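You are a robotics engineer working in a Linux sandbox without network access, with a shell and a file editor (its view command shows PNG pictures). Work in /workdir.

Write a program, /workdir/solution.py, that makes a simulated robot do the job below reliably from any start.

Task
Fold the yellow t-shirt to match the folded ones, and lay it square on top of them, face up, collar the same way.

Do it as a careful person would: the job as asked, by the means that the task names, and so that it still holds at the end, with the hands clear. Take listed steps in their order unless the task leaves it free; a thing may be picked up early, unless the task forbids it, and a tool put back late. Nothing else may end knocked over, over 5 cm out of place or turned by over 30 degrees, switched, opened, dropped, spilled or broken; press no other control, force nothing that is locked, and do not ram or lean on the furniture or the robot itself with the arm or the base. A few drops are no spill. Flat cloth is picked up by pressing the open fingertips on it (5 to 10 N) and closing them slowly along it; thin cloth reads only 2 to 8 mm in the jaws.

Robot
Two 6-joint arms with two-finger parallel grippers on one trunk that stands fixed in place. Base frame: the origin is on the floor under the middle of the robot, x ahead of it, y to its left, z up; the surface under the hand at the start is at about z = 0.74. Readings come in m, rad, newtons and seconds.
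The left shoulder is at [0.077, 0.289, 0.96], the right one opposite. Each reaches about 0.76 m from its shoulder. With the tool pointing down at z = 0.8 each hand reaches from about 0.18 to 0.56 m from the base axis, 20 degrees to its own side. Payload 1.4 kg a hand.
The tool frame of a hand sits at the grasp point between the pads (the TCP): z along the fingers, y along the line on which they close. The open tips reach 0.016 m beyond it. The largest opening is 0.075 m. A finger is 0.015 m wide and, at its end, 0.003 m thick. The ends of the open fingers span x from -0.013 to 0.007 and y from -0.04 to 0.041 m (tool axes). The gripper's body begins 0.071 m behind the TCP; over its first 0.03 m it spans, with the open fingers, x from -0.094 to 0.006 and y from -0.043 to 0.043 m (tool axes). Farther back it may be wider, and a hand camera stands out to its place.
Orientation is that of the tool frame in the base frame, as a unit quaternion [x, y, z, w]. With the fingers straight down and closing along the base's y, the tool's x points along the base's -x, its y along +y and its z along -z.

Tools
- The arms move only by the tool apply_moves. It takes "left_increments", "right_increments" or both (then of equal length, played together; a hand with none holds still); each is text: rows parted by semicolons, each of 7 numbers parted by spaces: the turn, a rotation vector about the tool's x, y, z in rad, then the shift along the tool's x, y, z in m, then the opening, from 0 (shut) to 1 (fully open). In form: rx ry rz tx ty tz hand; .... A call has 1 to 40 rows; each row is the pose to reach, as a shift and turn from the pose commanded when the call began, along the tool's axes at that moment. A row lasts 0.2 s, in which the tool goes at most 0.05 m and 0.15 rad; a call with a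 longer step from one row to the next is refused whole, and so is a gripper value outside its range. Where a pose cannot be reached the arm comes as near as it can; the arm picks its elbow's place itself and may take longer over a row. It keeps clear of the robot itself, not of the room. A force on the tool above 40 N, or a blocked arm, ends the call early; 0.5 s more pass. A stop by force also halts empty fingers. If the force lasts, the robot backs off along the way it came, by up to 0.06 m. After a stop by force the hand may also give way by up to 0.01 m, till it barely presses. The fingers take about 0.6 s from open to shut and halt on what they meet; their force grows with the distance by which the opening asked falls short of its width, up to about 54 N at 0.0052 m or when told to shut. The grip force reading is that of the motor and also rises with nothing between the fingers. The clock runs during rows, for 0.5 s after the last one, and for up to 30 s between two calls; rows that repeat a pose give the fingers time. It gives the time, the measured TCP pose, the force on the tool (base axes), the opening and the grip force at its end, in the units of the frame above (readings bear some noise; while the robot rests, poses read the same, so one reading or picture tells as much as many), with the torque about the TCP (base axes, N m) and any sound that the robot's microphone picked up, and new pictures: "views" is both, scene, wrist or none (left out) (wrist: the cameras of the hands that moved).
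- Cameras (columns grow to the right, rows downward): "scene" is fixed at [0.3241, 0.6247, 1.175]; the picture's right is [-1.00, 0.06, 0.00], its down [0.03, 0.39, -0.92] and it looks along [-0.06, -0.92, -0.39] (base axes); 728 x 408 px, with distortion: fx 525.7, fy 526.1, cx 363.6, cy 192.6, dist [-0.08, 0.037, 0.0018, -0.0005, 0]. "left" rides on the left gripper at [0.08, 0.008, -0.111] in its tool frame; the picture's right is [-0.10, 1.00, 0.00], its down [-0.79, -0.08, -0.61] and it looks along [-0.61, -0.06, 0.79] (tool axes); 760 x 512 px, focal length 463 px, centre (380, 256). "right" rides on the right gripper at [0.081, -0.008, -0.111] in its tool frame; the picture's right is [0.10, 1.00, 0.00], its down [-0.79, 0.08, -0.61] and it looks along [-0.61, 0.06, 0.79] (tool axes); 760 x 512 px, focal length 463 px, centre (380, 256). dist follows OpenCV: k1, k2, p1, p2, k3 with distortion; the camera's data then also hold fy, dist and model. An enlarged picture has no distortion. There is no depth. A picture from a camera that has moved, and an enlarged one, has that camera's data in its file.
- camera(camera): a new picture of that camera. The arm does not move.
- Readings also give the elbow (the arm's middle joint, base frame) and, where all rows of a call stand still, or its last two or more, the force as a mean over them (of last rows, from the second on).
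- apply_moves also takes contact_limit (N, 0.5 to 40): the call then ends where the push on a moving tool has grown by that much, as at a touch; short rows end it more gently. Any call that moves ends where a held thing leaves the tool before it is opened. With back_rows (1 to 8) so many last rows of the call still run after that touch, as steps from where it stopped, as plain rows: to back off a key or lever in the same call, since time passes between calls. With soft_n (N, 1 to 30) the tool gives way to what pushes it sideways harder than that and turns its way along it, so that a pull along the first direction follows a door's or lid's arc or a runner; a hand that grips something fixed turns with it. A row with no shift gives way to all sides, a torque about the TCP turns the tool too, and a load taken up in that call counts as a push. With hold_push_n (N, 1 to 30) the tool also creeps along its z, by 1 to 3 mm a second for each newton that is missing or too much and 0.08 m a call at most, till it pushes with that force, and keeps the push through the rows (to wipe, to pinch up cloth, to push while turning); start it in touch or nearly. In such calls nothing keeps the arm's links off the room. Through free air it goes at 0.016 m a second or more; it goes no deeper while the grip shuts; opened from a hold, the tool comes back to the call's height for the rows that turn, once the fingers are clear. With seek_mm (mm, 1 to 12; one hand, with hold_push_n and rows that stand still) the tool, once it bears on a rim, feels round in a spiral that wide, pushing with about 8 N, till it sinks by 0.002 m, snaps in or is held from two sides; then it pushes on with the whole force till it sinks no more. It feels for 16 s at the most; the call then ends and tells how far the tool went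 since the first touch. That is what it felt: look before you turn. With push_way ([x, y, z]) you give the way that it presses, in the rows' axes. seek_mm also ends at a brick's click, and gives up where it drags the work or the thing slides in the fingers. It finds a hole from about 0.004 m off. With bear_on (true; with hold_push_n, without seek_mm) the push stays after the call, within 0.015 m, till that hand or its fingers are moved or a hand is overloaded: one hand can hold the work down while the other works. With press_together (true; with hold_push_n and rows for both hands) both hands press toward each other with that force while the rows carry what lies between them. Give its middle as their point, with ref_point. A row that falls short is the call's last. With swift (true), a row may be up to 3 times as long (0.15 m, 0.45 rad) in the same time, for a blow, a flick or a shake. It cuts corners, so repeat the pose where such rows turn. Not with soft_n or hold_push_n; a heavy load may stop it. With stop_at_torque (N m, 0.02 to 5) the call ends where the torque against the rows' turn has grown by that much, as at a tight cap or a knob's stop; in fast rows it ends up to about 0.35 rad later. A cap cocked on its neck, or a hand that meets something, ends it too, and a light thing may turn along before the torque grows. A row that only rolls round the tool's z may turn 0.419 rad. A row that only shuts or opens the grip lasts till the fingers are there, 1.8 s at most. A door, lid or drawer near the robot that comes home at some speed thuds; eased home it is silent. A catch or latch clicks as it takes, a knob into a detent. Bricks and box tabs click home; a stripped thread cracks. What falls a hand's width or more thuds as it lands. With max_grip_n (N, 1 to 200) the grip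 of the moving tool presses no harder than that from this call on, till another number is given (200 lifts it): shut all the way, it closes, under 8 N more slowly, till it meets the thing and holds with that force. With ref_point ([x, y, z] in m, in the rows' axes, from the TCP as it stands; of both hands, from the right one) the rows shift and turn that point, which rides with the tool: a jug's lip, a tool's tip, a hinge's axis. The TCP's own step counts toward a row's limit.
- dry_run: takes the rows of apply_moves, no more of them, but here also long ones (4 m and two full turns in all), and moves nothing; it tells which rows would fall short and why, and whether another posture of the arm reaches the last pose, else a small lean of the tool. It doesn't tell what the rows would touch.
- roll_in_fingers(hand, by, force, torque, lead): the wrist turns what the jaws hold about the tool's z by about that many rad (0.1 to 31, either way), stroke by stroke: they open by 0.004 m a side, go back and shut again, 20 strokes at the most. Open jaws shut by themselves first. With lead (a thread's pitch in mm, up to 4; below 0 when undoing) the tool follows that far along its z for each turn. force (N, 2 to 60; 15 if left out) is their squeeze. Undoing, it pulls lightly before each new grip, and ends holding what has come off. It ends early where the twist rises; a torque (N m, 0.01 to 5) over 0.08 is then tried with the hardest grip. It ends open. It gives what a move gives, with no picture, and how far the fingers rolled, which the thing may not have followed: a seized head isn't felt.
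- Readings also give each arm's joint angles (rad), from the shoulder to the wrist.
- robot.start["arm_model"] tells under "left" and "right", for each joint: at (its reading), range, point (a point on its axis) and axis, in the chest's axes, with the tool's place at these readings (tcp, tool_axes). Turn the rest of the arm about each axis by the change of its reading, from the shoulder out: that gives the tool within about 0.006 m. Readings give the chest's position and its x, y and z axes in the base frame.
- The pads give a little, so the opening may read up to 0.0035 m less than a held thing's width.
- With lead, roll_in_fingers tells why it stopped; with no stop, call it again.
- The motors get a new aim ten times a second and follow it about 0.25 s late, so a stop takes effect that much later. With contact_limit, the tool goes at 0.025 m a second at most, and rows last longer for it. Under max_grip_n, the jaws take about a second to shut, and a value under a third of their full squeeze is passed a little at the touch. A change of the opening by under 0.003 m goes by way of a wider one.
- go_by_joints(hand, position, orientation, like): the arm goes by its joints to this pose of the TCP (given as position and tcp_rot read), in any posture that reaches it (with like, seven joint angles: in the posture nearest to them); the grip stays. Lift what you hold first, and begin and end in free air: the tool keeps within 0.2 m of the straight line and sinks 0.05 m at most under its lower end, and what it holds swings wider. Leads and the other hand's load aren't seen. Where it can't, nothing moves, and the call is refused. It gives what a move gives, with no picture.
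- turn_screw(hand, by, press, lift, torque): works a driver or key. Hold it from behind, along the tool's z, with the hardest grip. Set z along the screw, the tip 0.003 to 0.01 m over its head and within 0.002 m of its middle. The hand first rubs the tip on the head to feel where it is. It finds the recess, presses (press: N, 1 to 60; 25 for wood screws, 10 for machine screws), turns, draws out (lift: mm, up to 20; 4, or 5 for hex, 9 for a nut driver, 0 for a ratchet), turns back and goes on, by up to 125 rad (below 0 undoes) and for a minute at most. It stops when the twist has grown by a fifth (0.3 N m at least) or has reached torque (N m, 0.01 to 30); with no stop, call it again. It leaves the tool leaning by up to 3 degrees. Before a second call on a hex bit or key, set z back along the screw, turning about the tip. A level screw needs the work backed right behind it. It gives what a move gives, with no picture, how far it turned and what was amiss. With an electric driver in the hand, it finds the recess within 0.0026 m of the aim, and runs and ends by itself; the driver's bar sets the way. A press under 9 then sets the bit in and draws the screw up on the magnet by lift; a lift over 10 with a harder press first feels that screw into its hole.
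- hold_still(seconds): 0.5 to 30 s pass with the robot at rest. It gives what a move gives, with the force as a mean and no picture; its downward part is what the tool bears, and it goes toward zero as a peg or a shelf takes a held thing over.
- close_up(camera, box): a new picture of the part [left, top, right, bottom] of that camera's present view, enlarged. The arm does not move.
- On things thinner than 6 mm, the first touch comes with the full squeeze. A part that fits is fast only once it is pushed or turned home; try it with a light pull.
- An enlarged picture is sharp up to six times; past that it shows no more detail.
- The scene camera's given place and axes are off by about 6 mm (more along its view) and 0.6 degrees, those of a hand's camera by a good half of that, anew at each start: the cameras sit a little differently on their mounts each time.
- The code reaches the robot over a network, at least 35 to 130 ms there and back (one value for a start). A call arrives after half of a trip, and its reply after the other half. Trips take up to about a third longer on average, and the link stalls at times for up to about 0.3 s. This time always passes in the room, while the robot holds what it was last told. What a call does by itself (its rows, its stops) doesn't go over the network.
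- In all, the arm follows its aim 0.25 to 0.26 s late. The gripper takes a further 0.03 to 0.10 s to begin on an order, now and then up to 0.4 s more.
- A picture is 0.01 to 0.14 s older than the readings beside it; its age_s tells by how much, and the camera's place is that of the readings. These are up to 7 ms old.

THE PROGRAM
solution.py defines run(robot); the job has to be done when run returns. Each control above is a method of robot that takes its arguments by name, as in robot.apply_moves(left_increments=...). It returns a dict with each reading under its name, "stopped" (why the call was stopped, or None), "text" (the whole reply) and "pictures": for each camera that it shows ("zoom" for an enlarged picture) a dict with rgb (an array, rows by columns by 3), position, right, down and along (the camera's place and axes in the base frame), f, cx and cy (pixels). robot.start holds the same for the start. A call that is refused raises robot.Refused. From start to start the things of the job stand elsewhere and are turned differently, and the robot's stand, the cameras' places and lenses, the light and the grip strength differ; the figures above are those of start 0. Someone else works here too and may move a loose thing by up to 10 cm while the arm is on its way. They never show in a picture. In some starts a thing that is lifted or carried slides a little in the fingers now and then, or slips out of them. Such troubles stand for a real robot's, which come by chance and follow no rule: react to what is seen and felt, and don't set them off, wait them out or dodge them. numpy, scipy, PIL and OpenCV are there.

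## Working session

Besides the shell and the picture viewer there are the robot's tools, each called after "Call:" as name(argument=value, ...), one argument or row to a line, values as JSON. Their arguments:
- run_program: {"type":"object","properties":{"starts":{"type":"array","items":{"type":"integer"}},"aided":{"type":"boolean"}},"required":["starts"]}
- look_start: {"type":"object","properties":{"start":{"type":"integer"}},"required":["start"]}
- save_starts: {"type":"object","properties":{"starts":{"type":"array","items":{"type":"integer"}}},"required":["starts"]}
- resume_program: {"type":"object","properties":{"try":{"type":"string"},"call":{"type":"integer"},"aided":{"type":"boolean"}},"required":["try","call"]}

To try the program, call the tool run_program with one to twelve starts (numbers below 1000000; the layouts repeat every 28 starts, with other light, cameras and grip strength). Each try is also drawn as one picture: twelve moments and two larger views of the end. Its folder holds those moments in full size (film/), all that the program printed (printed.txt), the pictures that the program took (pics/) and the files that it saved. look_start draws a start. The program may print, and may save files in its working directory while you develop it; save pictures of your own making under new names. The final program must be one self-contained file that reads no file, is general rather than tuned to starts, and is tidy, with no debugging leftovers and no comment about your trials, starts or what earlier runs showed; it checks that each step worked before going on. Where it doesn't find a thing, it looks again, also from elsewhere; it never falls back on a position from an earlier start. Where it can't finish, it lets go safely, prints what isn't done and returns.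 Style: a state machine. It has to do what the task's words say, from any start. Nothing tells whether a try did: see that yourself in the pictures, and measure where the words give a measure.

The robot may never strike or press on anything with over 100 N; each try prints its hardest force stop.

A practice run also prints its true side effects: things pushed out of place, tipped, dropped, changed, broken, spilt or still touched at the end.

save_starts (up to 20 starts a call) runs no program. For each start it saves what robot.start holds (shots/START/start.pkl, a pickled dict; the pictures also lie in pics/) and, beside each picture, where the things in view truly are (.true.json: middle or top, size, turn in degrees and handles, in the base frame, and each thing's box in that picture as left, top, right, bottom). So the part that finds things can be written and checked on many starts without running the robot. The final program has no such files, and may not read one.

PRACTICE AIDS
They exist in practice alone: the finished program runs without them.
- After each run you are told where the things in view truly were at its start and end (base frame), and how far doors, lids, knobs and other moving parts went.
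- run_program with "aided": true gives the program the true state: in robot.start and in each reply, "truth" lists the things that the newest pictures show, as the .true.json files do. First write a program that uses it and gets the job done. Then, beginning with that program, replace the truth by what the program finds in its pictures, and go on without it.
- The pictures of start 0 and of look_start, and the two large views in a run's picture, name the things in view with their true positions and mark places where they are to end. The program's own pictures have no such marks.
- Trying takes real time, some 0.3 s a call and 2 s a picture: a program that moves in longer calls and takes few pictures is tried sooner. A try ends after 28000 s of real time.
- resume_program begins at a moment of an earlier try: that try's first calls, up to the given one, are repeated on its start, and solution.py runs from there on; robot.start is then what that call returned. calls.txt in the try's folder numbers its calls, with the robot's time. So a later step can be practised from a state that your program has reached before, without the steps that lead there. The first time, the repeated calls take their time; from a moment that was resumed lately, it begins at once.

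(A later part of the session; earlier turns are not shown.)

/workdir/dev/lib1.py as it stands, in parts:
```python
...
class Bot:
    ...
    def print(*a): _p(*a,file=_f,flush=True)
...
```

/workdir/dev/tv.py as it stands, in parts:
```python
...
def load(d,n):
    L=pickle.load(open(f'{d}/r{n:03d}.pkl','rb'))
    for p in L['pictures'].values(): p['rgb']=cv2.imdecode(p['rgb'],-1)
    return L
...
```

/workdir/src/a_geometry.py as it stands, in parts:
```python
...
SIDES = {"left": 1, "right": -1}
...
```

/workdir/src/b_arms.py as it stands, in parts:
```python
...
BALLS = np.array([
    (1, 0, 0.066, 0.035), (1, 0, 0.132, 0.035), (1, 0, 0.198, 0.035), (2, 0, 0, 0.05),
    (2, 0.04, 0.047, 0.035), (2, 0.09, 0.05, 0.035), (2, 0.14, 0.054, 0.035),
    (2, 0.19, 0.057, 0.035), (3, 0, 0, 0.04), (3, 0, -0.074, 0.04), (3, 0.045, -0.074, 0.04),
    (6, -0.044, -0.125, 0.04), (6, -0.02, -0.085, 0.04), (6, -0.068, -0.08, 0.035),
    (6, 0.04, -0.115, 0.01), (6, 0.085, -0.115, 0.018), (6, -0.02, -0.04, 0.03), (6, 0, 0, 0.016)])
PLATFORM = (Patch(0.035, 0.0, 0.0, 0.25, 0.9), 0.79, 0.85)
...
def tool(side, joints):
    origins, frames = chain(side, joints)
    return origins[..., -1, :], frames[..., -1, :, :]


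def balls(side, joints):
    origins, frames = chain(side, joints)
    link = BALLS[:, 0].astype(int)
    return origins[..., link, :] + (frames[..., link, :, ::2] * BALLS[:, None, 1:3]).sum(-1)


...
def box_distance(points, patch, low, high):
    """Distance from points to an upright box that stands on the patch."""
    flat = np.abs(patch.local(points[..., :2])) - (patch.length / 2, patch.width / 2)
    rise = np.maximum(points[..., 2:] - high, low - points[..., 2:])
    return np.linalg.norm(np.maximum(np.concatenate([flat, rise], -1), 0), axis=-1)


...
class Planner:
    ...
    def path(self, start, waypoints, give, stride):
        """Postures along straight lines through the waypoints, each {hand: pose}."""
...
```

```bash
cd /workdir; cat src/e_job.py; cat dev/build.sh; cat dev/hooks.py; cat solution.py | tail -80
```

```text
# ---------------------------------------------------------------- the job

QUARTER = np.pi / 2
PARKED = hand_at((0.30, -0.22), 0.94, 0.3)

# Where the hands look at the flat shirt from: along, across, height, yaw, tilt (left hand).
SURVEY_POSES = ((0.02, 0.12, 0.94, 0.0, 0.0), (0.11, 0.25, 0.92, -1.2, 0.0),
                (0.23, 0.15, 0.87, -0.35, 0.35), (0.10, 0.15, 0.92, 0.45, 0.0))

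P = dict(side_v=0.098, side_far=0.38, side_near=0.02, side_w=0.035, side_top=-0.05, side_back=-0.23,
         half_u=0.205, half_v=0.058, half_w=0.05, half_end=-0.155, half_z=0.015,
         edge_in=0.012, edge_w=0.045, lay_end=0.03, lay_z=0.02, lay_far=0.25, lay_slope=0.0)


class Job:
    """The states; each one returns the next."""

    def __init__(self, robot):
        self.hands = Hands(robot)
        self.shirt = self.strip = self.packet = self.stack = None

    def survey(self):
        hands = self.hands
        views = hands.views()
        rough = Patch(*(Footprint(views, YELLOW, TABLE).middle - (0.24, 0)), 0.05)
        rough = calibrate(hands.arms, views, rough)
        for along, across, height, yaw, tilt in SURVEY_POSES:
            views += hands.travel([{name: hand_at(rough.at(along, side * across), height,
                                                  rough.heading + side * yaw, tilt)
                                    for name, side in SIDES.items()}], look=True)
        self.shirt = calibrate(hands.arms, views, rough)
        note("shirt", self.shirt, *[np.r_[np.degrees(a.errors[:6]), a.errors[6:9] * 1000].round(1) for a in hands.arms.values()])
        self.find_stack(Footprint(views, TEAL, STACK_TOP).middle)
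        return self.fold_sides

    def find_stack(self, middle):
        patch = Patch(*middle, 0.0, 0.23, 0.19)
        for _ in range(3):
            views = []
            for along in (-0.09, 0.02):
                views += self.hands.travel([{"left": hand_at(patch.at(along), 0.96, patch.heading)}], look=True)
            plan = Footprint(views, TEAL, STACK_TOP - 0.008)
            last, (patch, gap) = patch, plan.rectangle(patch.heading)
            note("stack", patch, gap, plan.whole, plan.area)
            if plan.whole > 0.9 and np.linalg.norm(patch.at(0) - last.at(0)) < 0.05:
                self.stack = self.hands.planner.stack = patch
                return
        raise Mishap("the stack is not in full view")

    def measure(self, patch):
        views = []
        for along in (-0.3 * patch.length, 0.3 * patch.length):
            views += self.hands.travel([{name: hand_at(patch.at(along, side * 0.15), 0.94,
                                                       patch.heading - side * 1.3)
                                         for name, side in SIDES.items()}], look=True)
        plan = Footprint(views, YELLOW, TABLE + 0.008)
        patch, gap = plan.rectangle(patch.heading)
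        note("measure", patch, gap, plan.whole, plan.area)
        return patch

    def fold_sides(self):
        hands, shirt = self.hands, self.shirt
        grips = {"left": (P["side_far"], 0.5), "right": (P["side_near"], -0.15)}

        def line(across, height):
            return {name: hand_at(shirt.at(along, across), TABLE + height, shirt.heading, tilt)
                    for name, (along, tilt) in grips.items()}

        middle = np.clip(0.04 - shirt.at(0.22)[1], 0.0, 0.14)
        end = middle + 0.095
        start = P["side_v"]
        hands.travel([line(start, 0.10)], P["side_w"], look=True)
        held = hands.pinch(line(start, 0), P["side_w"], 0.005)
        hands.carry(held, [line(start, 0.16), line(end + P["side_top"], 0.35), line(end + P["side_back"], 0.17),
                           line(end - 0.08, 0.09), line(end - 0.02, 0.03), line(end, 0.012)])
        hands.let_go(list(grips), P["side_w"])
        self.strip = self.measure(Patch(*shirt.at(0.22, middle), shirt.heading, 0.43, 0.19))
        return self.halve

    def halve(self):
        hands, strip = self.hands, self.strip
        fold = P["half_u"] - strip.length / 2

        def line(along, height):
            return {name: hand_at(strip.at(fold + along, side * P["half_v"]), TABLE + height,
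                                  strip.heading - side * QUARTER, 0.55)
                    for name, side in SIDES.items()}

        hands.travel([line(0, 0.10)], P["half_w"], look=True)
        held = hands.pinch(line(0, 0), P["half_w"], 0.015)
        hands.carry(held, [line(0, 0.12), line(0.06, 0.25), line(P["half_end"] + 0.035, 0.045), line(P["half_end"], P["half_z"])])
        hands.let_go(list(SIDES), P["half_w"])
        self.packet = self.measure(Patch(*strip.at(fold - 0.05), strip.heading, 0.22, 0.19))
        return self.lay_on_stack

    def lay_on_stack(self):
        hands, packet = self.hands, self.packet
        hands.travel([{"right": PARKED}])
        stack = self.stack

        def edge(patch, along, height, slope=0.0):
            return {"left": hand_at(patch.at(along - patch.length / 2), height, patch.heading - QUARTER, 0, slope)}

        grip = P["edge_in"]
        hands.travel([edge(packet, grip, TABLE + 0.10)], P["edge_w"], look=True)
        held = hands.pinch(edge(packet, grip, TABLE), P["edge_w"], 0.025)
        end = P["lay_end"]
        hands.carry(held, [edge(packet, grip + 0.03, TABLE + 0.1), edge(packet, grip + 0.12, STACK_TOP + 0.25),
                           edge(stack, end + P["lay_far"], STACK_TOP + 0.25), edge(stack, end + 0.03, STACK_TOP + 0.045, P["lay_slope"]),
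                           edge(stack, end, STACK_TOP + P["lay_z"], P["lay_slope"])])
        hands.let_go(["left"], P["edge_w"])
        return self.check

    def check(self):
        views, stack = [], self.stack
        for along in (-0.09, 0.02):
            views += self.hands.travel([{"left": hand_at(stack.at(along), 0.98, stack.heading)}], look=True)
        views += self.hands.travel([{"left": hand_at(stack.at(0, 0.1), 0.98, stack.heading - 1.2)}], look=True)
        plan = Footprint(views, YELLOW, STACK_TOP + 0.012)
        patch, gap = plan.rectangle(stack.heading)
        note("final", Patch(*stack.local(patch.at(0)), patch.heading - stack.heading, patch.length, patch.width), gap, plan.whole, plan.area)
        return None


def run(robot):
    state = Job(robot).survey
    while state:
        state = state()
#!/bin/bash
# build.sh [variants.py] : dev build ; build.sh final : clean build
cd /workdir
if [ "$1" = final ]; then cat src/[a-z]_*.py > solution.py; else cat src/[a-z]_*.py dev/hooks.py $1 > solution.py; fi
python3 -m py_compile solution.py && wc -l solution.py


# ======== dev hooks
import os, re, pickle, time, traceback
np.set_printoptions(precision=3, suppress=True, linewidth=200)
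_m = re.search(r'start(\d+)', os.getcwd()); START = int(_m.group(1)) if _m else 0
_out = open('out.txt', 'w')
def _fmt(a):
    if isinstance(a, Patch): return 'Patch(%.3f %.3f %.1fdeg L%.3f W%.3f)' % (a.x, a.y, np.degrees(a.heading), a.length, a.width)
    if isinstance(a, (float, np.floating)): return '%.4f' % a
    return str(a)
def note(*a):
    s = ' '.join(_fmt(x) for x in a); _out.write('## ' + s + '\n'); _out.flush()
_REC = []
class _Proxy:
    def __init__(s, r): s._r = r; s.start = r.start; s.Refused = r.Refused; s.n = 0; s.keep(r.start, 'start')
    def keep(s, L, tag):
        d = {k: v for k, v in L.items() if k != 'pictures'}
        d['pictures'] = {c: {k: (cv2.imencode('.png', v)[1] if k == 'rgb' else v) for k, v in p.items()} for c, p in (L.get('pictures') or {}).items()}
        pickle.dump(d, open('r%03d.pkl' % s.n, 'wb'))
        T = L.get('truth')
        if T:
            for t in (T['things'] if isinstance(T, dict) else T):
                if 'orange' not in t['name']: _out.write('   truth %s\n' % {k: v for k, v in t.items() if k in ('centre', 'corners', 'top_z', 'yaw')})
    def __getattr__(s, k):
        f = getattr(s._r, k)
        def g(**kw):
            t0 = time.time(); L = f(**kw); s.n += 1
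            who = [x.name for x in traceback.extract_stack()[:-1] if x.name not in ('play', 'call', 'run', '_run')][-2:]
            _out.write('[%d %s] t=%.1f real=%.0f %s\n' % (s.n, '/'.join(who), L.get('t', -1), time.time() - t0, L.get('stopped') or ''))
            for l in L['text'].split('\n'):
                if not l.startswith(('t:', 'left_', 'right_', 'chest', 'left joints', 'right joints')) and k == 'apply_moves': _out.write('   TEXT ' + l[:250] + '\n')
            if k == 'apply_moves' and _H and who[-1] != 'travel':
                for h in SIDES:
                    if h + '_increments' in kw:
                        a = _H[0].arms[h]; p = a.pose(a.joints(L))
                        _out.write('   %s tip %s ang %s F %s w %.4f gf %.0f\n' % (h[0], p[:3], np.degrees(p[3:]).round(0), np.array(L[h + '_force']).round(1), L[h + '_gripper_width'], L[h + '_grasp_force']))
            s.keep(L, k); _out.flush()
            return L
        return g
_H = []
_hinit = Hands.__init__
def _hi(s, r): _hinit(s, r); _H.append(s)
Hands.__init__ = _hi
_cal = calibrate
def calibrate(arms, views, shirt):
    r = _cal(arms, views, shirt); pickle.dump({n: a.errors for n, a in arms.items()}, open('errors.pkl', 'wb')); return r
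_run = run
def run(robot):
    variant(START)
    try: _run(_Proxy(robot))
    except Exception: _out.write(traceback.format_exc()); print('EXC', traceback.format_exc()[-300:])
    _out.flush()
def variant(s): pass
        radius = BALLS[:, 3]
        left, right = (balls(side, joints[name]) for name, side in SIDES.items())
        apart = np.linalg.norm(left[..., None, :] - right[..., None, :, :], axis=-1)
        lacks = [0.05 + radius - (apart - radius).min(-1)]
        for arm, read in zip(self.arms.values(), (left, right)):
            true = balls(arm.side, joints[arm.name] + arm.errors[:6])
            lacks.append((0.018 + radius - box_distance(read, *PLATFORM))[..., 4:])
            lacks.append((TABLE + 0.02 + radius - true[..., 2])[..., :-2])
            if self.stack:
                room = box_distance(true, self.stack, TABLE, STACK_TOP)
                lacks.append((0.02 + radius - room)[..., :-2])
        return np.maximum(np.concatenate(lacks, -1), 0)

    def posture(self, before, goals, give):
        """Joint angles, near those before, for the hands' goal poses."""
        names = list(goals)

        def residuals(trials):
            joints = {name: np.tile(angles, (len(trials), 1)) for name, angles in before.items()}
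            joints.update(zip(names, np.split(trials, len(names), axis=1)))
            terms = [self.crowding(joints) / 0.002]
            for name in names:
                error = self.arms[name].pose(joints[name]) - goals[name]
                error[:, 3] = wrap(error[:, 3])
                terms += [error / give, (joints[name] - before[name]) / 0.6]
            return np.concatenate(terms, axis=1)

        low, high = np.tile(JOINT_LOW, len(names)), np.tile(JOINT_HIGH, len(names))
        guess = np.clip(np.concatenate([before[name] for name in names]), low + 1e-4, high - 1e-4)
        best = minimise(residuals, guess, bounds=(low, high), ftol=1e-3, max_nfev=30).x
        return {**before, **dict(zip(names, np.split(best, len(names))))}

    def path(self, start, waypoints, give, stride):
        """Postures along straight lines through the waypoints, each {hand: pose}."""
        postures = [start]
        last = {name: self.arms[name].pose(start[name]) for name in waypoints[0]}
        limit = np.array([stride] * 3 + [0.12] * 3)
        for goals in waypoints:
            span = max(np.linalg.norm((goals[name] - last[name]) / limit) for name in goals)
            for share in np.linspace(0, 1, int(span) + 2)[1:]:
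                between = {name: last[name] + share * (goals[name] - last[name]) for name in goals}
                postures.append(self.posture(postures[-1], between, give))
            last = goals
        return postures[1:]


import pickle,time,os,re
def run(robot):
    S=int(re.search(r'start(\d+)',os.getcwd()).group(1)); rng=np.random.default_rng(S)
    arms={n:Arm(n,robot.start) for n in SIDES}; pl=Planner(arms); crowd=pl.crowding
    start={n:a.aim for n,a in arms.items()}; out=[]
    def row(n,q):
        o,a=tool(SIDES[n],start[n]); p,f=tool(SIDES[n],q)
        return ' '.join('%.5f'%v for v in (*Rotation.from_matrix(a.T@f).as_rotvec(),*((p-o)@a),1))
    pl.crowding=lambda j: np.zeros((len(j['left']),1))
    t0=time.time()
    while time.time()-t0<150:
        if S%2==0:
            n='right' if S%4==0 else 'left'; sd=SIDES[n]
            g={n:hand_at((rng.uniform(0.16,0.3),sd*rng.uniform(-0.15,0.52)),rng.uniform(0.72,0.84),rng.choice([0,0,-sd*1.57,sd*1.0])+rng.normal()*0.3,rng.uniform(-0.6,0.7),rng.normal()*0.25)}
            other={'left':'right','right':'left'}[n]
            g[other]=hand_at((0.35,-sd*0.45),0.97,0)
        else:
            c=np.array([rng.uniform(0.3,0.5),rng.uniform(-0.1,0.2)]); z=rng.uniform(0.75,1.05)
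            if rng.random()<0.6:
                h=rng.normal()*0.2; w=rng.uniform(0.035,0.08); p=Patch(*c,h)
                g={n:hand_at(p.at(0,s*w),z,h-s*1.57+rng.normal()*0.15,rng.uniform(0.2,0.8),rng.normal()*0.15) for n,s in SIDES.items()}
            else:
                p=Patch(rng.uniform(0.22,0.3),rng.uniform(0.08,0.25),rng.normal()*0.1); l=rng.uniform(0.14,0.37)
                g={'left':hand_at(p.at(l),z,rng.normal()*0.2,rng.uniform(0.1,0.7),rng.normal()*0.2),'right':hand_at(p.at(0),z,rng.normal()*0.2,rng.uniform(-0.4,0.2),rng.normal()*0.2)}
        q=pl.posture(start,g,CARRY); q=pl.posture(q,g,CARRY)
        B={n:balls(SIDES[n],q[n]) for n in SIDES}; r=BALLS[:,3]
        cp=min((box_distance(B[n],*PLATFORM)-r)[4:].min() for n in SIDES)
        ca=(np.linalg.norm(B['left'][:,None]-B['right'][None],axis=-1)-r-r[:,None]).min()
        if S%2==0 and not(-0.015<cp<0.06 and ca>0.1): continue
        if S%2==1 and not(-0.005<ca<0.06 and cp>0.06): continue
        try: R=robot.dry_run(**{n+'_increments':row(n,q[n]) for n in SIDES})
        except robot.Refused as e: print(e); continue
        out.append((q,cp,ca,R['text']))
    pickle.dump(out,open('probe.pkl','wb')); print(len(out),out[0][1:],list(R))
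```

```bash
cd /workdir; cat > /tmp/p.py <<'E'
import pickle,collections,re,numpy as np
for S in (0,2,4,6,1,3):
    d=pickle.load(open(f'runs/009_start{S}/probe.pkl','rb'))
    print(S,len(d))
    c=collections.Counter(re.sub(r'[\d.]+','#',t)[:230] for _,_,_,t in d)
    for k,v in c.most_common(6): print('  ',v,repr(k))
d=pickle.load(open(f'runs/009_start0/probe.pkl','rb'))
for x in d[:8]: print(round(x[1],3),round(x[2],3),x[3])
E
python3 /tmp/p.py
```

```text
0 242
   142 'every row is in reach'
   55 "right hand would fall short: row # (row #: the arm would meet the robot's body; short by # m and # rad; no clear posture reaches the last pose from here)"
   15 "right hand would fall short: row # (row #: the arm would meet the robot's body; short by # m and # rad; no clear posture reaches the last pose from here; it does with the tool turned by [-#, #, #] rad about the base axes)"
   11 "right hand would fall short: row # (row #: the arm would meet the robot's body; short by # m and # rad; no clear posture reaches the last pose from here; it does with the tool turned by [#, #, #] rad about the base axes)"
   7 "right hand would fall short: row # (row #: the arm would meet the robot's body; short by # m and # rad; no clear posture reaches the last pose from here; it does with the tool turned by [-#, #, -#] rad about the base axes)"
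   5 "right hand would fall short: row # (row #: the arm would meet the robot's body; short by # m and # rad; no clear posture reaches the last pose from here; it does with the tool turned by [#, #, -#] rad about the base axes)"
2 248
   155 'every row is in reach'
   40 "left hand would fall short: row # (row #: the arm would meet the robot's body; short by # m and # rad; no clear posture reaches the last pose from here)"
   21 "left hand would fall short: row # (row #: the arm would meet the robot's body; short by # m and # rad; no clear posture reaches the last pose from here; it does with the tool turned by [-#, #, #] rad about the base axes)"
   12 "left hand would fall short: row # (row #: the arm would meet the robot's body; short by # m and # rad; no clear posture reaches the last pose from here; it does with the tool turned by [-#, #, -#] rad about the base axes)"
   9 "left hand would fall short: row # (row #: the arm would meet the robot's body; short by # m and # rad; another posture of the arm reaches the last pose)"
   6 "left hand would fall short: row # (row #: the arm would meet the robot's body; short by # m and # rad; no clear posture reaches the last pose from here; it does with the tool turned by [#, #, -#] rad about the base axes)"
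4 261
   156 'every row is in reach'
   60 "right hand would fall short: row # (row #: the arm would meet the robot's body; short by # m and # rad; no clear posture reaches the last pose from here)"
   14 "right hand would fall short: row # (row #: the arm would meet the robot's body; short by # m and # rad; no clear posture reaches the last pose from here; it does with the tool turned by [-#, #, #] rad about the base axes)"
   14 "right hand would fall short: row # (row #: the arm would meet the robot's body; short by # m and # rad; no clear posture reaches the last pose from here; it does with the tool turned by [-#, #, -#] rad about the base axes)"
   6 "right hand would fall short: row # (row #: the arm would meet the robot's body; short by # m and # rad; no clear posture reaches the last pose from here; it does with the tool turned by [#, #, -#] rad about the base axes)"
   6 "right hand would fall short: row # (row #: the arm would meet the robot's body; short by # m and # rad; another posture of the arm reaches the last pose)"
6 258
   154 'every row is in reach'
   46 "left hand would fall short: row # (row #: the arm would meet the robot's body; short by # m and # rad; no clear posture reaches the last pose from here)"
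   25 "left hand would fall short: row # (row #: the arm would meet the robot's body; short by # m and # rad; no clear posture reaches the last pose from here; it does with the tool turned by [-#, #, -#] rad about the base axes)"
   13 "left hand would fall short: row # (row #: the arm would meet the robot's body; short by # m and # rad; no clear posture reaches the last pose from here; it does with the tool turned by [-#, #, #] rad about the base axes)"
   7 "left hand would fall short: row # (row #: the arm would meet the robot's body; short by # m and # rad; another posture of the arm reaches the last pose)"
   6 "left hand would fall short: row # (row #: the arm would meet the robot's body; short by # m and # rad; no clear posture reaches the last pose from here; it does with the tool turned by [#, #, #] rad about the base axes)"
1 233
   212 'every row is in reach'
   7 'left hand would fall short: row # (row #: the arm would meet the other arm; short by # m and # rad; another posture of the arm reaches the last pose)\nright hand would fall short: row # (row #: the arm would meet the other arm; sho'
   4 'right hand would fall short: row # (row #: the arm would meet the other arm; short by # m and # rad; no clear posture reaches the last pose from here)'
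   4 'left hand would fall short: row # (row #: the arm would meet the other arm; short by # m and # rad; another posture of the arm reaches the last pose)'
   3 'right hand would fall short: row # (row #: the arm would meet the other arm; short by # m and # rad; no clear posture reaches the last pose from here; it does with the tool turned by [#, -#, -#] rad about the base axes)'
   2 'right hand would fall short: row # (row #: the arm would meet the other arm; short by # m and # rad; no clear posture reaches the last pose from here; it does with the tool turned by [#, -#, #] rad about the base axes)'
3 239
   208 'every row is in reach'
   16 'left hand would fall short: row # (row #: the arm would meet the other arm; short by # m and # rad; another posture of the arm reaches the last pose)\nright hand would fall short: row # (row #: the arm would meet the other arm; sho'
   8 'left hand would fall short: row # (row #: the arm would meet the other arm; short by # m and # rad; another posture of the arm reaches the last pose)'
   3 'right hand would fall short: row # (row #: the arm would meet the other arm; short by # m and # rad; no clear posture reaches the last pose from here; it does with the tool turned by [#, -#, -#] rad about the base axes)'
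   2 'right hand would fall short: row # (row #: the arm would meet the other arm; short by # m and # rad; no clear posture reaches the last pose from here; it does with the tool turned by [#, #, #] rad about the base axes)'
   1 'right hand would fall short: row # (row #: the arm would meet the other arm; short by # m and # rad; no clear posture reaches the last pose from here; it does with the tool turned by [#, -#, #] rad about the base axes)'
0.006 0.565 every row is in reach
-0.014 0.149 right hand would fall short: row 1 (row 1: the arm would meet the robot's body; short by 0.056 m and 0.157 rad; no clear posture reaches the last pose from here)
-0.006 0.395 right hand would fall short: row 1 (row 1: the arm would meet the robot's body; short by 0.045 m and 0.332 rad; no clear posture reaches the last pose from here)
0.035 0.563 every row is in reach
0.037 0.395 every row is in reach
-0.014 0.343 right hand would fall short: row 1 (row 1: the arm would meet the robot's body; short by 0.015 m and 0.052 rad; no clear posture reaches the last pose from here; it does with the tool turned by [0.052, 0.209, -0.14] rad about the base axes)
0.027 0.573 every row is in reach
0.024 0.283 every row is in reach
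```

```bash
cd /workdir; cat src/a_geometry.py src/b_arms.py > dev/ab.py; cat > /tmp/p.py <<'E'
import sys; sys.path.insert(0,'dev')
from ab import *
import pickle,collections,re
np.set_printoptions(precision=3,suppress=True,linewidth=200)
rows=[]
for S in (0,2,4,6):
    n='right' if S%4==0 else 'left'
    for q,cp,ca,t in pickle.load(open(f'runs/009_start{S}/probe.pkl','rb')):
        B=balls(SIDES[n],q[n]); d=box_distance(B,*PLATFORM)-BALLS[:,3]; d[:4]=1
        blocked="robot's body" in t
        if not blocked and 'every row' not in t: continue
        p,ax=tool(SIDES[n],q[n])
        rows.append((S,blocked,cp,d.argmin(),B[d.argmin()]*(1,SIDES[n],1),q[n],t,n))
bins=np.arange(-0.015,0.061,0.005)
for b in range(len(BALLS)):
    r=[x for x in rows if x[3]==b]
    if r:
        print(b,BALLS[b],len(r),'blocked max cp',sorted([round(x[2],3) for x in r if x[1]])[-6:],'free min cp',sorted([round(x[2],3) for x in r if not x[1]])[:6])
for x in sorted([x for x in rows if x[1]],key=lambda x:-x[2])[:25]: print(x[0],round(x[2],3),x[3],x[4],x[5],re.search(r'short by[^;]*',x[6]).group(0))
print()
for S in (1,3):
    d=pickle.load(open(f'runs/009_start{S}/probe.pkl','rb'))
    print(sorted([round(x[2],3) for x in d if 'other arm' in x[3]])[-12:], sorted([round(x[2],3) for x in d if 'every row' in x[3]])[:12])
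E
python3 /tmp/p.py; cat runs/008_start0/out.txt | tail -20
```

```text
9 [ 3.     0.    -0.074  0.04 ] 1 blocked max cp [] free min cp [np.float64(0.01)]
11 [ 6.    -0.044 -0.125  0.04 ] 12 blocked max cp [np.float64(-0.01), np.float64(-0.008), np.float64(0.017)] free min cp [np.float64(0.03), np.float64(0.034), np.float64(0.044), np.float64(0.045), np.float64(0.047), np.float64(0.048)]
12 [ 6.    -0.02  -0.085  0.04 ] 110 blocked max cp [np.float64(0.028), np.float64(0.028), np.float64(0.029), np.float64(0.03), np.float64(0.03), np.float64(0.043)] free min cp [np.float64(0.001), np.float64(0.006), np.float64(0.006), np.float64(0.006), np.float64(0.013), np.float64(0.013)]
13 [ 6.    -0.068 -0.08   0.035] 40 blocked max cp [np.float64(0.024), np.float64(0.027), np.float64(0.03), np.float64(0.03), np.float64(0.032), np.float64(0.038)] free min cp [np.float64(0.02), np.float64(0.033), np.float64(0.035), np.float64(0.039), np.float64(0.044), np.float64(0.045)]
14 [ 6.     0.04  -0.115  0.01 ] 5 blocked max cp [np.float64(-0.01), np.float64(0.003), np.float64(0.007)] free min cp [np.float64(0.006), np.float64(0.011)]
15 [ 6.     0.085 -0.115  0.018] 401 blocked max cp [np.float64(0.021), np.float64(0.022), np.float64(0.024), np.float64(0.032), np.float64(0.036), np.float64(0.039)] free min cp [np.float64(-0.012), np.float64(-0.004), np.float64(-0.002), np.float64(-0.001), np.float64(-0.0), np.float64(0.0)]
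16 [ 6.   -0.02 -0.04  0.03] 125 blocked max cp [np.float64(0.03), np.float64(0.031), np.float64(0.031), np.float64(0.034), np.float64(0.035), np.float64(0.035)] free min cp [np.float64(0.005), np.float64(0.006), np.float64(0.021), np.float64(0.021), np.float64(0.022), np.float64(0.024)]
17 [6.    0.    0.    0.016] 315 blocked max cp [np.float64(0.028), np.float64(0.029), np.float64(0.03), np.float64(0.038), np.float64(0.046), np.float64(0.051)] free min cp [np.float64(-0.004), np.float64(0.001), np.float64(0.004), np.float64(0.005), np.float64(0.007), np.float64(0.007)]
6 0.051 17 [0.227 0.299 0.84 ] [ 0.192 -0.343  2.686  0.553  1.777  0.079] short by 0.051 m and 0.07 rad
2 0.046 17 [0.222 0.299 0.833] [ 0.136 -0.081  2.531  0.682  1.746  0.191] short by 0.019 m and 0.017 rad
0 0.043 12 [0.212 0.404 0.914] [-0.781 -0.122  2.607  0.529  1.061 -0.301] short by 0.1 m and 0.227 rad
4 0.039 15 [0.112 0.35  0.907] [-0.535 -0.47   2.764  0.361  1.53  -0.146] short by 0.102 m and 0.227 rad
0 0.038 17 [0.214 0.302 0.843] [ 0.271 -0.126  2.546  0.738  1.911  0.295] short by 0.025 m and 0.035 rad
2 0.038 13 [ 0.233 -0.026  0.837] [ 0.946  0.647  2.003  0.451  1.203 -1.064] short by 0.004 m and 0.017 rad
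0 0.036 15 [0.127 0.343 0.904] [-0.22  -0.446  2.78   0.274  1.849 -0.11 ] short by 0.07 m and 0.14 rad
0 0.035 16 [0.225 0.353 0.838] [-0.375  0.076  2.569  0.722  1.306 -1.95 ] short by 0.004 m and 0.017 rad
4 0.035 16 [0.218 0.42  0.879] [-0.325 -0.352  2.812  0.409  1.912 -1.95 ] short by 0.01 m and 0.052 rad
6 0.034 16 [0.224 0.042 0.851] [ 1.053  0.352  2.126  0.585  1.573 -0.625] short by 0.005 m and 0.035 rad
2 0.032 15 [0.133 0.319 0.9  ] [-0.508 -0.43   2.771  0.335  1.74   0.22 ] short by 0.09 m and 0.262 rad
6 0.032 13 [ 0.22  -0.02   0.878] [ 1.105  0.614  1.77   1.043  1.714 -0.572] short by 0.009 m and 0.07 rad
2 0.031 16 [0.22  0.063 0.863] [0.846 0.052 2.535 0.236 1.447 1.95 ] short by 0.009 m and 0.035 rad
6 0.031 16 [0.201 0.319 0.895] [-0.087 -0.932  2.9    0.66   1.765  0.847] short by 0.005 m and 0.017 rad
6 0.03 12 [0.23  0.201 0.836] [ 0.728  0.615  2.298  0.784  1.885 -0.68 ] short by 0.004 m and 0.017 rad
6 0.03 16 [ 0.22  -0.044  0.86 ] [ 1.094  0.409  2.027  0.346  1.384 -0.321] short by 0.011 m and 0.052 rad
2 0.03 12 [0.224 0.304 0.879] [-0.349  0.189  2.612  0.588  1.06   0.629] short by 0.012 m and 0.07 rad
2 0.03 13 [0.225 0.325 0.851] [ 0.013  0.112  2.704  0.423  2.141 -1.767] short by 0.011 m and 0.052 rad
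0 0.03 13 [0.223 0.146 0.866] [ 0.824  0.366  2.294  0.963  1.916 -0.694] short by 0.006 m and 0.052 rad
4 0.03 17 [0.206 0.206 0.849] [ 0.067 -0.076  2.55   0.824  1.31   1.275] short by 0.003 m and 0.017 rad
4 0.029 12 [0.224 0.243 0.877] [0.025 0.096 2.687 0.397 1.08  0.783] short by 0.008 m and 0.035 rad
4 0.029 16 [0.211 0.221 0.879] [ 0.223 -0.254  2.66   0.707  1.038 -1.439] short by 0.005 m and 0.052 rad
6 0.029 17 [0.175 0.492 0.788] [-0.986  0.842  1.741  1.201  1.778  0.597] short by 0.11 m and 0.419 rad
0 0.028 17 [ 0.204 -0.092  0.803] [0.994 0.52  2.102 0.209 1.241 1.95 ] short by 0.012 m and 0.052 rad
0 0.028 16 [ 0.214 -0.039  0.871] [ 1.175  0.514  1.781  0.745  1.572 -0.495] short by 0.003 m and 0.017 rad

[np.float64(0.007), np.float64(0.009), np.float64(0.01), np.float64(0.011), np.float64(0.011), np.float64(0.012), np.float64(0.012), np.float64(0.014), np.float64(0.017), np.float64(0.02), np.float64(0.023), np.float64(0.034)] [np.float64(-0.005), np.float64(-0.005), np.float64(-0.003), np.float64(-0.003), np.float64(-0.002), np.float64(-0.002), np.float64(-0.002), np.float64(-0.002), np.float64(-0.001), np.float64(-0.001), np.float64(-0.001), np.float64(-0.0)]
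[np.float64(0.011), np.float64(0.013), np.float64(0.013), np.float64(0.016), np.float64(0.019), np.float64(0.025), np.float64(0.026), np.float64(0.026), np.float64(0.032), np.float64(0.035), np.float64(0.038), np.float64(0.05)] [np.float64(-0.005), np.float64(-0.004), np.float64(-0.003), np.float64(-0.003), np.float64(-0.002), np.float64(-0.002), np.float64(-0.001), np.float64(-0.001), np.float64(-0.001), np.float64(-0.001), np.float64(-0.001), np.float64(-0.0)]
   r tip [0.241 0.077 0.743] ang [ 2. -8.  0.] F [2.8 2.5 8. ] w 0.0347 gf 0
   truth {'centre': [0.453, -0.015, 0.742], 'corners': [[0.214, 0.142, 0.742], [0.228, -0.191, 0.742], [0.577, -0.262, 0.742], [0.557, 0.241, 0.742]], 'top_z': 0.748}
   truth {'centre': [0.319, 0.391, 0.771], 'yaw': -85.0}
Traceback (most recent call last):
  File "solution.py", line 664, in run
    try: _run(_Proxy(robot))
         ~~~~^^^^^^^^^^^^^^^
  File "solution.py", line 613, in run
    state = state()
  File "solution.py", line 558, in fold_sides
    held = hands.pinch(line(start, 0), P["side_w"], 0.005)
  File "solution.py", line 456, in pinch
    self.play(names, steps)
    ~~~~~~~~~^^^^^^^^^^^^^^
  File "solution.py", line 406, in play
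    self.call(names, rows[first:first + 40], options if first + 40 >= len(rows) else {})
    ~~~~~~~~~^^^^^^^^^^^^^^^^^^^^^^^^^^^^^^^^^^^^^^^^^^^^^^^^^^^^^^^^^^^^^^^^^^^^^^^^^^^
  File "solution.py", line 431, in call
    raise Mishap(trouble)
<run_path>.Mishap: a pose was out of reach
```

```bash
cd /workdir; cat > dev/fitcol.py <<'E'
import sys; sys.path.insert(0,'dev')
from ab import *
import pickle,collections,re
np.set_printoptions(precision=3,suppress=True,linewidth=200)
stop=[];free=[];blk=[]
for S in (0,2,4,6):
    n='right' if S%4==0 else 'left'; sd=SIDES[n]
    st=pickle.load(open(f'shots/{S}/start.pkl','rb')); q0=np.array(st[n+'_joint angles'])[[0,1,3,4,5,6]]
    o,a=tool(sd,q0)
    for q,cp,ca,t in pickle.load(open(f'runs/009_start{S}/probe.pkl','rb')):
        p,f=tool(sd,q[n]); rv=Rotation.from_matrix(a.T@f).as_rotvec()
        if "robot's body" in t:
            m=re.search(r'short by ([\d.]+) m and ([\d.]+) rad',t); s=float(m.group(1))
            fr=1-s/np.linalg.norm(p-o)
            stop.append((o+fr*(p-o),a@Rotation.from_rotvec(rv*fr).as_matrix(),sd,s,float(m.group(2)),np.linalg.norm(rv)*(1-fr),q[n]))
            blk.append((p,f,sd,s))
        elif 'every row' in t: free.append((p,f,sd))
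SP=np.array([x[0] for x in stop]);SF=np.array([x[1] for x in stop]);FP=np.array([x[0] for x in free]);FF=np.array([x[1] for x in free])
ss=np.array([x[2] for x in stop]); fs=np.array([x[2] for x in free])
print(len(stop),len(free)); print(np.array([(x[4],x[5]) for x in stop[:10]]))
def clear(P,F,sd,B,pl):
    L=B[None,:,:3]*np.stack([np.ones(len(P)),sd,np.ones(len(P))],-1)[:,None]
    pts=P[:,None]+np.einsum('nij,nbj->nbi',F,L)
    d=np.stack([pts[...,0]-pl[0],np.abs(pts[...,1])-pl[1],np.maximum(pts[...,2]-pl[3],pl[2]-pts[...,2])],-1)
    dist=np.linalg.norm(np.maximum(d,0),axis=-1)+np.minimum(d.max(-1),0)
    return dist-B[:,3]
B0=np.array([(x,0,z,r) for l,x,z,r in BALLS[11:]]+[(-0.003,0.035,0.0,0.015),(-0.003,-0.035,0,0.015),(-0.03,0.03,-0.06,0.03),(-0.03,-0.03,-0.06,0.03)])
pl0=np.array([0.16,0.45,0.79,0.85])
def res(x):
    B=x[4:].reshape(-1,4); pl=x[:4]
    a=clear(SP,SF,ss,B,pl).min(1)-0.002; b=np.minimum(clear(FP,FF,fs,B,pl).min(1),0)
    return np.r_[a,b*1.5,(x-x0)*0.15]
x0=np.r_[pl0,B0.ravel()]
r=least_squares(res,x0,loss='soft_l1',f_scale=0.003); x=r.x; B=x[4:].reshape(-1,4)
print(x[:4]);print(B)
c=clear(SP,SF,ss,B,x[:4]); print('stop',np.percentile(c.min(1),[1,5,25,50,75,95,99]),np.bincount(c.argmin(1)))
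print('free',np.percentile(clear(FP,FF,fs,B,x[:4]).min(1),[0,1,5,25]))
for i in np.argsort(-c.min(1))[:12]: print(round(c[i].min(),3),c[i].argmin(),SP[i],stop[i][3],stop[i][6])
E
python3 dev/fitcol.py
```

```text
402 607
[[0.157 0.161]
 [0.332 0.333]
 [0.052 0.045]
 [0.122 0.119]
 [0.    0.008]
 [0.035 0.028]
 [0.244 0.258]
 [0.017 0.012]
 [0.    0.008]
 [0.14  0.143]]
[0.153 0.428 0.809 0.854]
[[-0.044  0.    -0.125  0.04 ]
 [-0.02  -0.    -0.085  0.04 ]
 [-0.068  0.    -0.08   0.035]
 [ 0.04   0.    -0.115  0.01 ]
 [ 0.081  0.008 -0.131  0.031]
 [-0.02  -0.    -0.04   0.03 ]
 [ 0.126  0.017  0.03  -0.018]
 [ 0.002  0.036  0.005  0.019]
 [ 0.002 -0.036  0.005  0.019]
 [-0.014  0.042 -0.048  0.036]
 [-0.02  -0.034 -0.055  0.045]]
stop [-0.004 -0.002  0.001  0.002  0.004  0.013  0.022] [ 0  0  0  0 50  0 62 74 66 69 81]
free [-0.003 -0.002  0.001  0.011]
0.027 6 [ 0.223 -0.331  0.907] 0.19 [-0.951 -0.257  2.807  0.207  1.478 -1.052]
0.026 9 [0.219 0.235 0.824] 0.029 [ 0.524 -0.35   2.9    0.27   1.873  0.568]
0.026 6 [ 0.226 -0.33   0.911] 0.203 [-1.135 -0.019  2.559  0.407  1.31  -0.845]
0.025 6 [ 0.264 -0.329  0.872] 0.07 [-0.22  -0.446  2.78   0.274  1.849 -0.11 ]
0.022 7 [0.211 0.265 0.88 ] 0.067 [-0.589  0.147  2.524  0.831  1.144 -0.09 ]
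0.022 10 [0.249 0.245 0.798] 0.033 [ 0.639  0.375  2.491  0.584  1.761 -1.556]
0.021 8 [0.201 0.268 0.87 ] 0.048 [ 0.338 -0.055  2.562  0.818  1.822  0.176]
0.019 10 [0.26  0.039 0.797] 0.05 [ 1.285  1.042  1.23   1.059  1.798 -1.054]
0.019 6 [0.224 0.305 0.874] 0.089 [ 0.067 -0.111  2.728  0.489  1.954 -0.289]
0.018 6 [0.237 0.344 0.858] 0.132 [-0.827  0.096  2.664  0.154  1.517  0.063]
0.018 10 [0.238 0.015 0.743] 0.004 [ 0.946  0.647  2.003  0.451  1.203 -1.064]
0.018 6 [ 0.198 -0.207  0.877] 0.032 [ 0.047 -0.166  2.621  0.732  1.114  0.158]
```

```bash
cd /workdir; cat > dev/fitcol2.py <<'E'
exec(open('dev/fitcol.py').read().split("def clear")[0])
def clear(P,F,sd,B,pl):
    L=B[None,:,:3]*np.stack([np.ones(len(P)),sd,np.ones(len(P))],-1)[:,None]
    pts=P[:,None]+np.einsum('nij,nbj->nbi',F,L)
    def box(d): return np.linalg.norm(np.maximum(d,0),axis=-1)+np.minimum(d.max(-1),0)
    d1=box(np.stack([pts[...,0]-0.16,np.abs(pts[...,1])-pl[1],np.maximum(pts[...,2]-pl[3],pl[2]-pts[...,2])],-1))
    d2=box(np.stack([np.hypot(pts[...,0]-pl[0],pts[...,1]*sd[:,None]-0.3)-pl[4],pts[...,2]-pl[5]],-1))
    return np.concatenate([d1-B[:,3],d2-B[:,3]],1)
pl0=np.array([0.06,0.45,0.79,0.85,0.05,1.0])
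B0=np.array([(-0.044,0,-0.125,0.045),(-0.068,0,-0.085,0.035),(0.085,0,-0.115,0.03),(-0.003,0.036,0.005,0.015),(-0.003,-0.036,0.005,0.015),(-0.015,0.035,-0.06,0.03),(-0.015,-0.035,-0.06,0.03),(0.08,0,-0.135,0.03)])
best=None
rng=np.random.default_rng(0)
for k in range(12):
    x0=np.r_[pl0,B0.ravel()]
    def res(x):
        B=x[6:].reshape(-1,4); pl=x[:6]
        a=clear(SP,SF,ss,B,pl).min(1)-0.002; b=np.minimum(clear(FP,FF,fs,B,pl).min(1),0)
        return np.r_[a,b*1.5,(x-x0)*0.12]
    r=least_squares(res,x0+rng.normal(size=len(x0))*0.01*(k>0),loss='soft_l1',f_scale=0.003,max_nfev=60)
    print(k,r.cost)
    if best is None or r.cost<best.cost: best=r
x=best.x; B=x[6:].reshape(-1,4)
print(x[:6]);print(B)
c=clear(SP,SF,ss,B,x[:6]); print('stop',np.percentile(c.min(1),[1,5,25,50,75,95,99]),np.bincount(c.argmin(1)))
print('free',np.percentile(clear(FP,FF,fs,B,x[:6]).min(1),[0,1,5,25]))
for i in np.argsort(-c.min(1))[:14]: print(round(c[i].min(),3),c[i].argmin(),SP[i],stop[i][3],stop[i][6])
E
python3 dev/fitcol2.py
```

```text
402 607
[[0.157 0.161]
 [0.332 0.333]
 [0.052 0.045]
 [0.122 0.119]
 [0.    0.008]
 [0.035 0.028]
 [0.244 0.258]
 [0.017 0.012]
 [0.    0.008]
 [0.14  0.143]]
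0 0.0012497152684684963
1 0.0011690058258669934
2 0.0012730653368669556
3 0.0012575529312390376
4 0.0015491970620540496
5 0.0011314500471328796
6 0.0008433385322642511
7 0.0009193559514378914
8 0.0012496085532535685
9 0.000705767454446618
10 0.0007541415794488989
11 0.0028112253818926803
[0.061 0.433 0.798 0.858 0.06  0.994]
[[-0.04   0.033 -0.101  0.044]
 [-0.086 -0.047 -0.062  0.02 ]
 [ 0.081  0.006 -0.121  0.018]
 [-0.001  0.036  0.004  0.014]
 [ 0.001 -0.035  0.005  0.012]
 [-0.01   0.045 -0.046  0.024]
 [-0.005 -0.048 -0.049  0.019]
 [ 0.108  0.017 -0.125 -0.003]]
stop [-0.002 -0.001  0.001  0.002  0.003  0.006  0.007] [ 1 18 45 80 72 67 58  4  3  1 28  0  0  0  2 23]
free [-0.003 -0.001  0.002  0.013]
0.008 10 [ 0.226 -0.33   0.911] 0.203 [-1.135 -0.019  2.559  0.407  1.31  -0.845]
0.008 14 [0.193 0.293 0.887] 0.055 [-0.152 -0.686  2.762  1.042  1.384 -1.756]
0.008 3 [ 0.203 -0.214  0.844] 0.046 [ 0.458 -0.502  2.846  0.673  1.81   1.331]
0.007 2 [0.291 0.042 0.769] 0.009 [1.005 0.718 1.744 0.441 1.771 0.622]
0.007 5 [ 0.222 -0.181  0.809] 0.022 [ 0.243 -0.088  2.9    0.041  1.337  1.13 ]
0.007 3 [ 0.202 -0.004  0.838] 0.013 [1.176 0.493 1.809 1.007 1.856 1.915]
0.007 6 [ 0.21  -0.032  0.846] 0.051 [1.354 0.496 1.931 0.394 1.989 0.41 ]
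0.007 10 [0.226 0.247 0.788] 0.026 [ 0.023 -0.027  2.9    0.001  1.44   0.423]
0.007 10 [0.211 0.265 0.88 ] 0.067 [-0.589  0.147  2.524  0.831  1.144 -0.09 ]
0.007 5 [0.234 0.356 0.804] 0.09 [-0.913  0.279  2.758 -0.096  1.38   0.483]
0.007 6 [0.228 0.349 0.809] 0.02 [-0.438 -0.295  2.89   0.25   1.262 -1.104]
0.007 6 [0.216 0.204 0.83 ] 0.022 [ 0.684 -0.082  2.627  0.586  1.466 -1.171]
0.007 3 [0.196 0.053 0.843] 0.014 [1.127 0.214 2.186 0.762 1.878 1.668]
0.007 5 [ 0.183 -0.282  0.768] 0.024 [0.153 0.499 2.5   0.543 1.787 0.667]
```

```bash
cd /workdir; cat dev/tv.py; cat dev/fake2.py; ls runs/007_start0 runs/007_start0/film; python3 - <<'E'
import pickle,numpy as np
T=pickle.load(open('dev/truth.pkl','rb'))
for k in sorted(T): print(k,[np.round([p[0],p[1],np.degrees(p[2])],3).tolist() for p in (T[k] if not isinstance(T[k],dict) else T[k].values())])
E
```

```text
"""tv.py run [starts] : top-view mosaics of every look group of a run"""
import sys,glob,pickle,re,os
exec(''.join(open('/workdir/src/'+f).read() for f in ('a_geometry.py','b_arms.py','c_vision.py')))
TR=pickle.load(open('/workdir/dev/truth.pkl','rb'))
def load(d,n):
    L=pickle.load(open(f'{d}/r{n:03d}.pkl','rb'))
    for p in L['pictures'].values(): p['rgb']=cv2.imdecode(p['rgb'],-1)
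    return L
def views(d,ns,arms):
    V=[]
    for n in ns:
        L=load(d,n)
        for h in SIDES:
            if h in L['pictures']:
                v=View(arms[h],L,L['pictures'][h]); v.rgb=L['pictures'][h]['rgb']; V.append(v)
    return V
def getarms(d):
    L=load(d,0); arms={n:Arm(n,L) for n in SIDES}
    if os.path.exists(d+'/errors.pkl'):
        for n,e in pickle.load(open(d+'/errors.pkl','rb')).items(): arms[n].errors=e
    return arms
def mosaic(V,patch,z,half=(0.16,0.16),res=0.001):
    G=np.stack(np.meshgrid(np.arange(half[0],-half[0],-res),np.arange(half[1],-half[1],-res),indexing='ij'),-1)@patch.axes+patch.at(0)
    out=np.zeros(G.shape[:2]+(3,),np.float32); W=np.zeros(G.shape[:2],np.float32)+1e-12
    for v in V:
        place,axes=v.camera(v.arm.errors); seen=(G-place[:2])@axes[:2]+(z-place[2])*axes[2]
        px=np.clip(seen[...,:2]/np.maximum(seen[...,2:],1e-3)*v.focal+v.centre,-5,5000).astype(np.float32)
        lab=cv2.remap(v.labels,px[...,0],px[...,1],cv2.INTER_NEAREST,borderValue=0); im=cv2.remap(v.rgb,px[...,0],px[...,1],cv2.INTER_LINEAR).astype(np.float32)
        g=(np.abs(np.log((v.rgb[...,0]+2.)/(v.rgb[...,2]+2.)))<0.3)&(v.rgb.max(-1)<140); g[:256]=0
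        wb=np.median(v.rgb[g],0); im*=wb.mean()/wb; y=v.rgb[v.labels==YELLOW]
        if len(y): im*=200/np.median(y[:,0]*wb.mean()/wb[0])
        w=np.where(lab==0,1e-9,np.exp(-np.linalg.norm(G-place[:2],axis=-1)/0.008*0.3)+1e-8); out+=im*w[...,None]; W+=w
    return np.clip(out/W[...,None],0,255).astype(np.uint8)[...,::-1].copy()
def groups(d):
    G=[];cur=[]
    for l in open(d+'/out.txt'):
        m=re.match(r'\[(\d+) (\w+)/(\w+)\]',l)
        if m:
            if m[3]=='travel' and m[2] in('measure','check','find_stack','inspect'): cur.append(int(m[1]))
            else: cur=[]
        m=re.match(r'## (measure|final|stack) Patch\((\S+) (\S+) (\S+)deg L(\S+) W(\S+)\)',l)
        if m: G.append((m[1],cur,Patch(float(m[2]),float(m[3]),np.radians(float(m[4])),float(m[5]),float(m[6])))); cur=[]
    return G
def truths(d,n):
    T=load(d,n).get('truth')
    if not T: return None
    T=T['things'] if isinstance(T,dict) else T
    return ([t for t in T if 'yellow' in t['name']]+[None])[0]
if __name__=='__main__':
    run=sys.argv[1]; ds=[f'/workdir/runs/{run}_start{s}' for s in sys.argv[2:]] or sorted(glob.glob(f'/workdir/runs/{run}_start*'),key=lambda d:int(d.split('start')[1]))
    cols=[]
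    for d in ds:
        arms=getarms(d); tiles=[]; S=None
        for kind,ns,p in groups(d):
            if kind=='stack': S=p; continue
            V=views(d,ns,arms); long=p.length>0.3; half=(0.24 if long else 0.16,0.155)
            im=mosaic(V,S if kind=='final' else p,STACK_TOP+0.015 if kind=='final' else TABLE+(0.01 if long else 0.02),half)
            c=np.array([half[1],half[0]])*1000; l=0.43 if long else S.length
            cv2.rectangle(im,(c-[S.width*500,l*500]).astype(int),(c+[S.width*500,l*500]).astype(int),(255,0,0),1)
            t=truths(d,ns[-1]); cv2.putText(im,'%s L%.0f W%.0f %s'%(d.split('start')[1],p.length*1000,p.width*1000,'z%.0f'%((t['top_z']-(STACK_TOP if kind=='final' else TABLE))*1000) if t else ''),(2,16),0,0.55,(255,255,255),2)
            if kind=='final': cv2.putText(im,'%.0f %.0f %.0fdeg'%(p.x*1000,p.y*1000,np.degrees(p.heading)),(2,im.shape[0]-6),0,0.55,(255,255,255),2)
            tiles.append(im)
        if tiles: cols.append(np.vstack(tiles))
    H=max(c.shape[0] for c in cols); cols=[np.pad(c,((0,H-c.shape[0]),(0,4),(0,0))) for c in cols]
    for k in range(0,len(cols),6): cv2.imwrite('/workdir/dev/m%s.png'%('' if k==0 else k//6+1),np.hstack(cols[k:k+6]))
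import sys,pickle,time,glob
exec(''.join(open(f).read() for f in sorted(glob.glob('/workdir/src/[a-z]_*.py'))))
np.set_printoptions(precision=3,suppress=True,linewidth=200)
TR=pickle.load(open('/workdir/dev/truth.pkl','rb'))
note=lambda *a:None
class R:
    def __init__(s,n): s.start=pickle.load(open(f'/workdir/shots/{n}/start.pkl','rb'))
import traceback
REP=[]
_path=Planner.path
def path(s,start,wp,give,stride):
    worst=[0,0,0,0]; _post=Planner.posture
    def post(s,before,goals,give):
        r=_post(s,before,goals,give)
        e=[s.arms[n].pose(r[n])-goals[n] for n in goals]
        worst[0]=max(worst[0],s.crowding(r).max()*1000); worst[1]=max(worst[1],max(np.linalg.norm(x[:3]) for x in e)*1000)
        worst[2]=max(worst[2],max(np.degrees(np.abs(x[3:]).max()) for x in e)); worst[3]=max(worst[3],max(np.degrees(np.abs(r[n]-before[n]).max()) for n in goals))
        return r
    Planner.posture=post; p=_path(s,start,wp,give,stride); Planner.posture=_post
    who='/'.join(x.name for x in traceback.extract_stack()[-3:-1])
    REP.append((who,len(p),*worst,give is TRAVEL)); return p
Planner.path=path
def call(s,names,rows,options):
    L=dict(s.readings); L['pictures']={}
    for n in names:
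        s.arms[n].aim=rows[-1][0][n]; q=s.arms[n].aim; L[n+'_joint angles']=np.r_[q[:2],0,q[2:]]; L[n+'_gripper_width']=0.004
    s.readings=L
Hands.call=call
for n in map(int,sys.argv[1:] or range(28)):
    sh,S=Patch(*TR[n][0]),Patch(*TR[n][1]); REP.clear(); t=time.time()
    class Footprint:
        def __init__(s,views,colour,*a,**k):
            s.colour=colour; s.middle=S.at(0) if colour==TEAL else sh.at(0.24); s.whole=1; s.area=0
        def rectangle(s,h):
            if s.colour==TEAL: return S,0
            return sys._getframe(1).f_locals.get('patch',S),0
    calibrate=lambda a,v,r: sh
    run(R(n))
    print(n,'%.0fs'%(time.time()-t),'rows',sum(r[1] for r in REP),'; '.join('%s c%.0f p%.0f a%.0f j%.0f'%(r[0],*r[2:6]) for r in REP if r[2]>4 or r[3]>(30 if r[6] else 3) or r[4]>32 or r[5]>25))
runs/007_start0:
calls.txt
film
film.png
log.pkl
out.txt
p01_scene_.pkl
p02_scene_.pkl
p03_left_.pkl
p04_scene_.pkl
p05_right_.pkl
p06_scene_.pkl
p07_left_.pkl
p08_right_.pkl
pics
printed.txt
solution.py

runs/007_start0/film:
00_0s.png
01_8s.png
02_23s.png
03_33s.png
04_36s.png
05_42s.png
06_50s.png
07_58s.png
08_58s.png
09_64s.png
10_70s.png
11_70s.pngTraceback (most recent call last):
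  File "<stdin>", line 3, in <module>
TypeError: list indices must be integers or slices, not tuple
```

```bash
cd /workdir; python3 - <<'E'
import pickle,numpy as np
T=pickle.load(open('dev/truth.pkl','rb'))
for k,t in enumerate(T): print(k,[np.round([p[0],p[1],np.degrees(p[2])],3).tolist() for p in t])
E
python3 dev/tv.py 008 14 24 27
```

```text
0 [[0.221, -0.025, 2.403], [0.319, 0.391, 5.0]]
1 [[0.19, 0.014, 2.73], [0.306, 0.423, -2.0]]
2 [[0.191, -0.008, 6.879], [0.369, 0.408, 16.0]]
3 [[0.198, -0.018, 4.894], [0.454, 0.387, 11.0]]
4 [[0.229, -0.138, 4.056], [0.454, 0.327, 3.0]]
5 [[0.209, -0.058, 7.342], [0.335, 0.346, 4.0]]
6 [[0.202, -0.027, 7.884], [0.404, 0.421, -5.0]]
7 [[0.214, -0.012, 5.719], [0.344, 0.402, -17.0]]
8 [[0.198, 0.016, 0.909], [0.385, 0.427, 7.0]]
9 [[0.202, 0.011, -0.909], [0.337, 0.401, 19.0]]
10 [[0.221, 0.001, 6.477], [0.291, 0.37, 14.0]]
11 [[0.181, -0.083, 2.982], [0.384, 0.302, -10.0]]
12 [[0.187, -0.039, 3.561], [0.397, 0.341, 13.0]]
13 [[0.265, -0.048, 5.892], [0.456, 0.348, -3.0]]
14 [[0.246, -0.143, 5.299], [0.349, 0.253, 7.0]]
15 [[0.179, 0.018, 4.557], [0.33, 0.395, 23.0]]
16 [[0.215, 0.02, 3.726], [0.284, 0.432, 2.0]]
17 [[0.202, 0.009, 0.083], [0.457, 0.415, -8.0]]
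18 [[0.24, -0.028, -0.579], [0.385, 0.335, 16.0]]
19 [[0.252, -0.07, 6.971], [0.419, 0.356, 10.0]]
20 [[0.21, -0.038, 4.64], [0.425, 0.396, 21.0]]
21 [[0.188, -0.005, -0.662], [0.35, 0.392, 13.0]]
22 [[0.188, -0.009, 0.165], [0.34, 0.403, 16.0]]
23 [[0.218, 0.009, 4.062], [0.298, 0.372, 2.0]]
24 [[0.256, -0.081, 0.414], [0.478, 0.343, 1.0]]
25 [[0.258, -0.124, 2.895], [0.387, 0.331, -2.0]]
26 [[0.18, -0.017, 2.324], [0.335, 0.412, -7.0]]
27 [[0.293, -0.098, 2.817], [0.465, 0.321, 1.0]]
```

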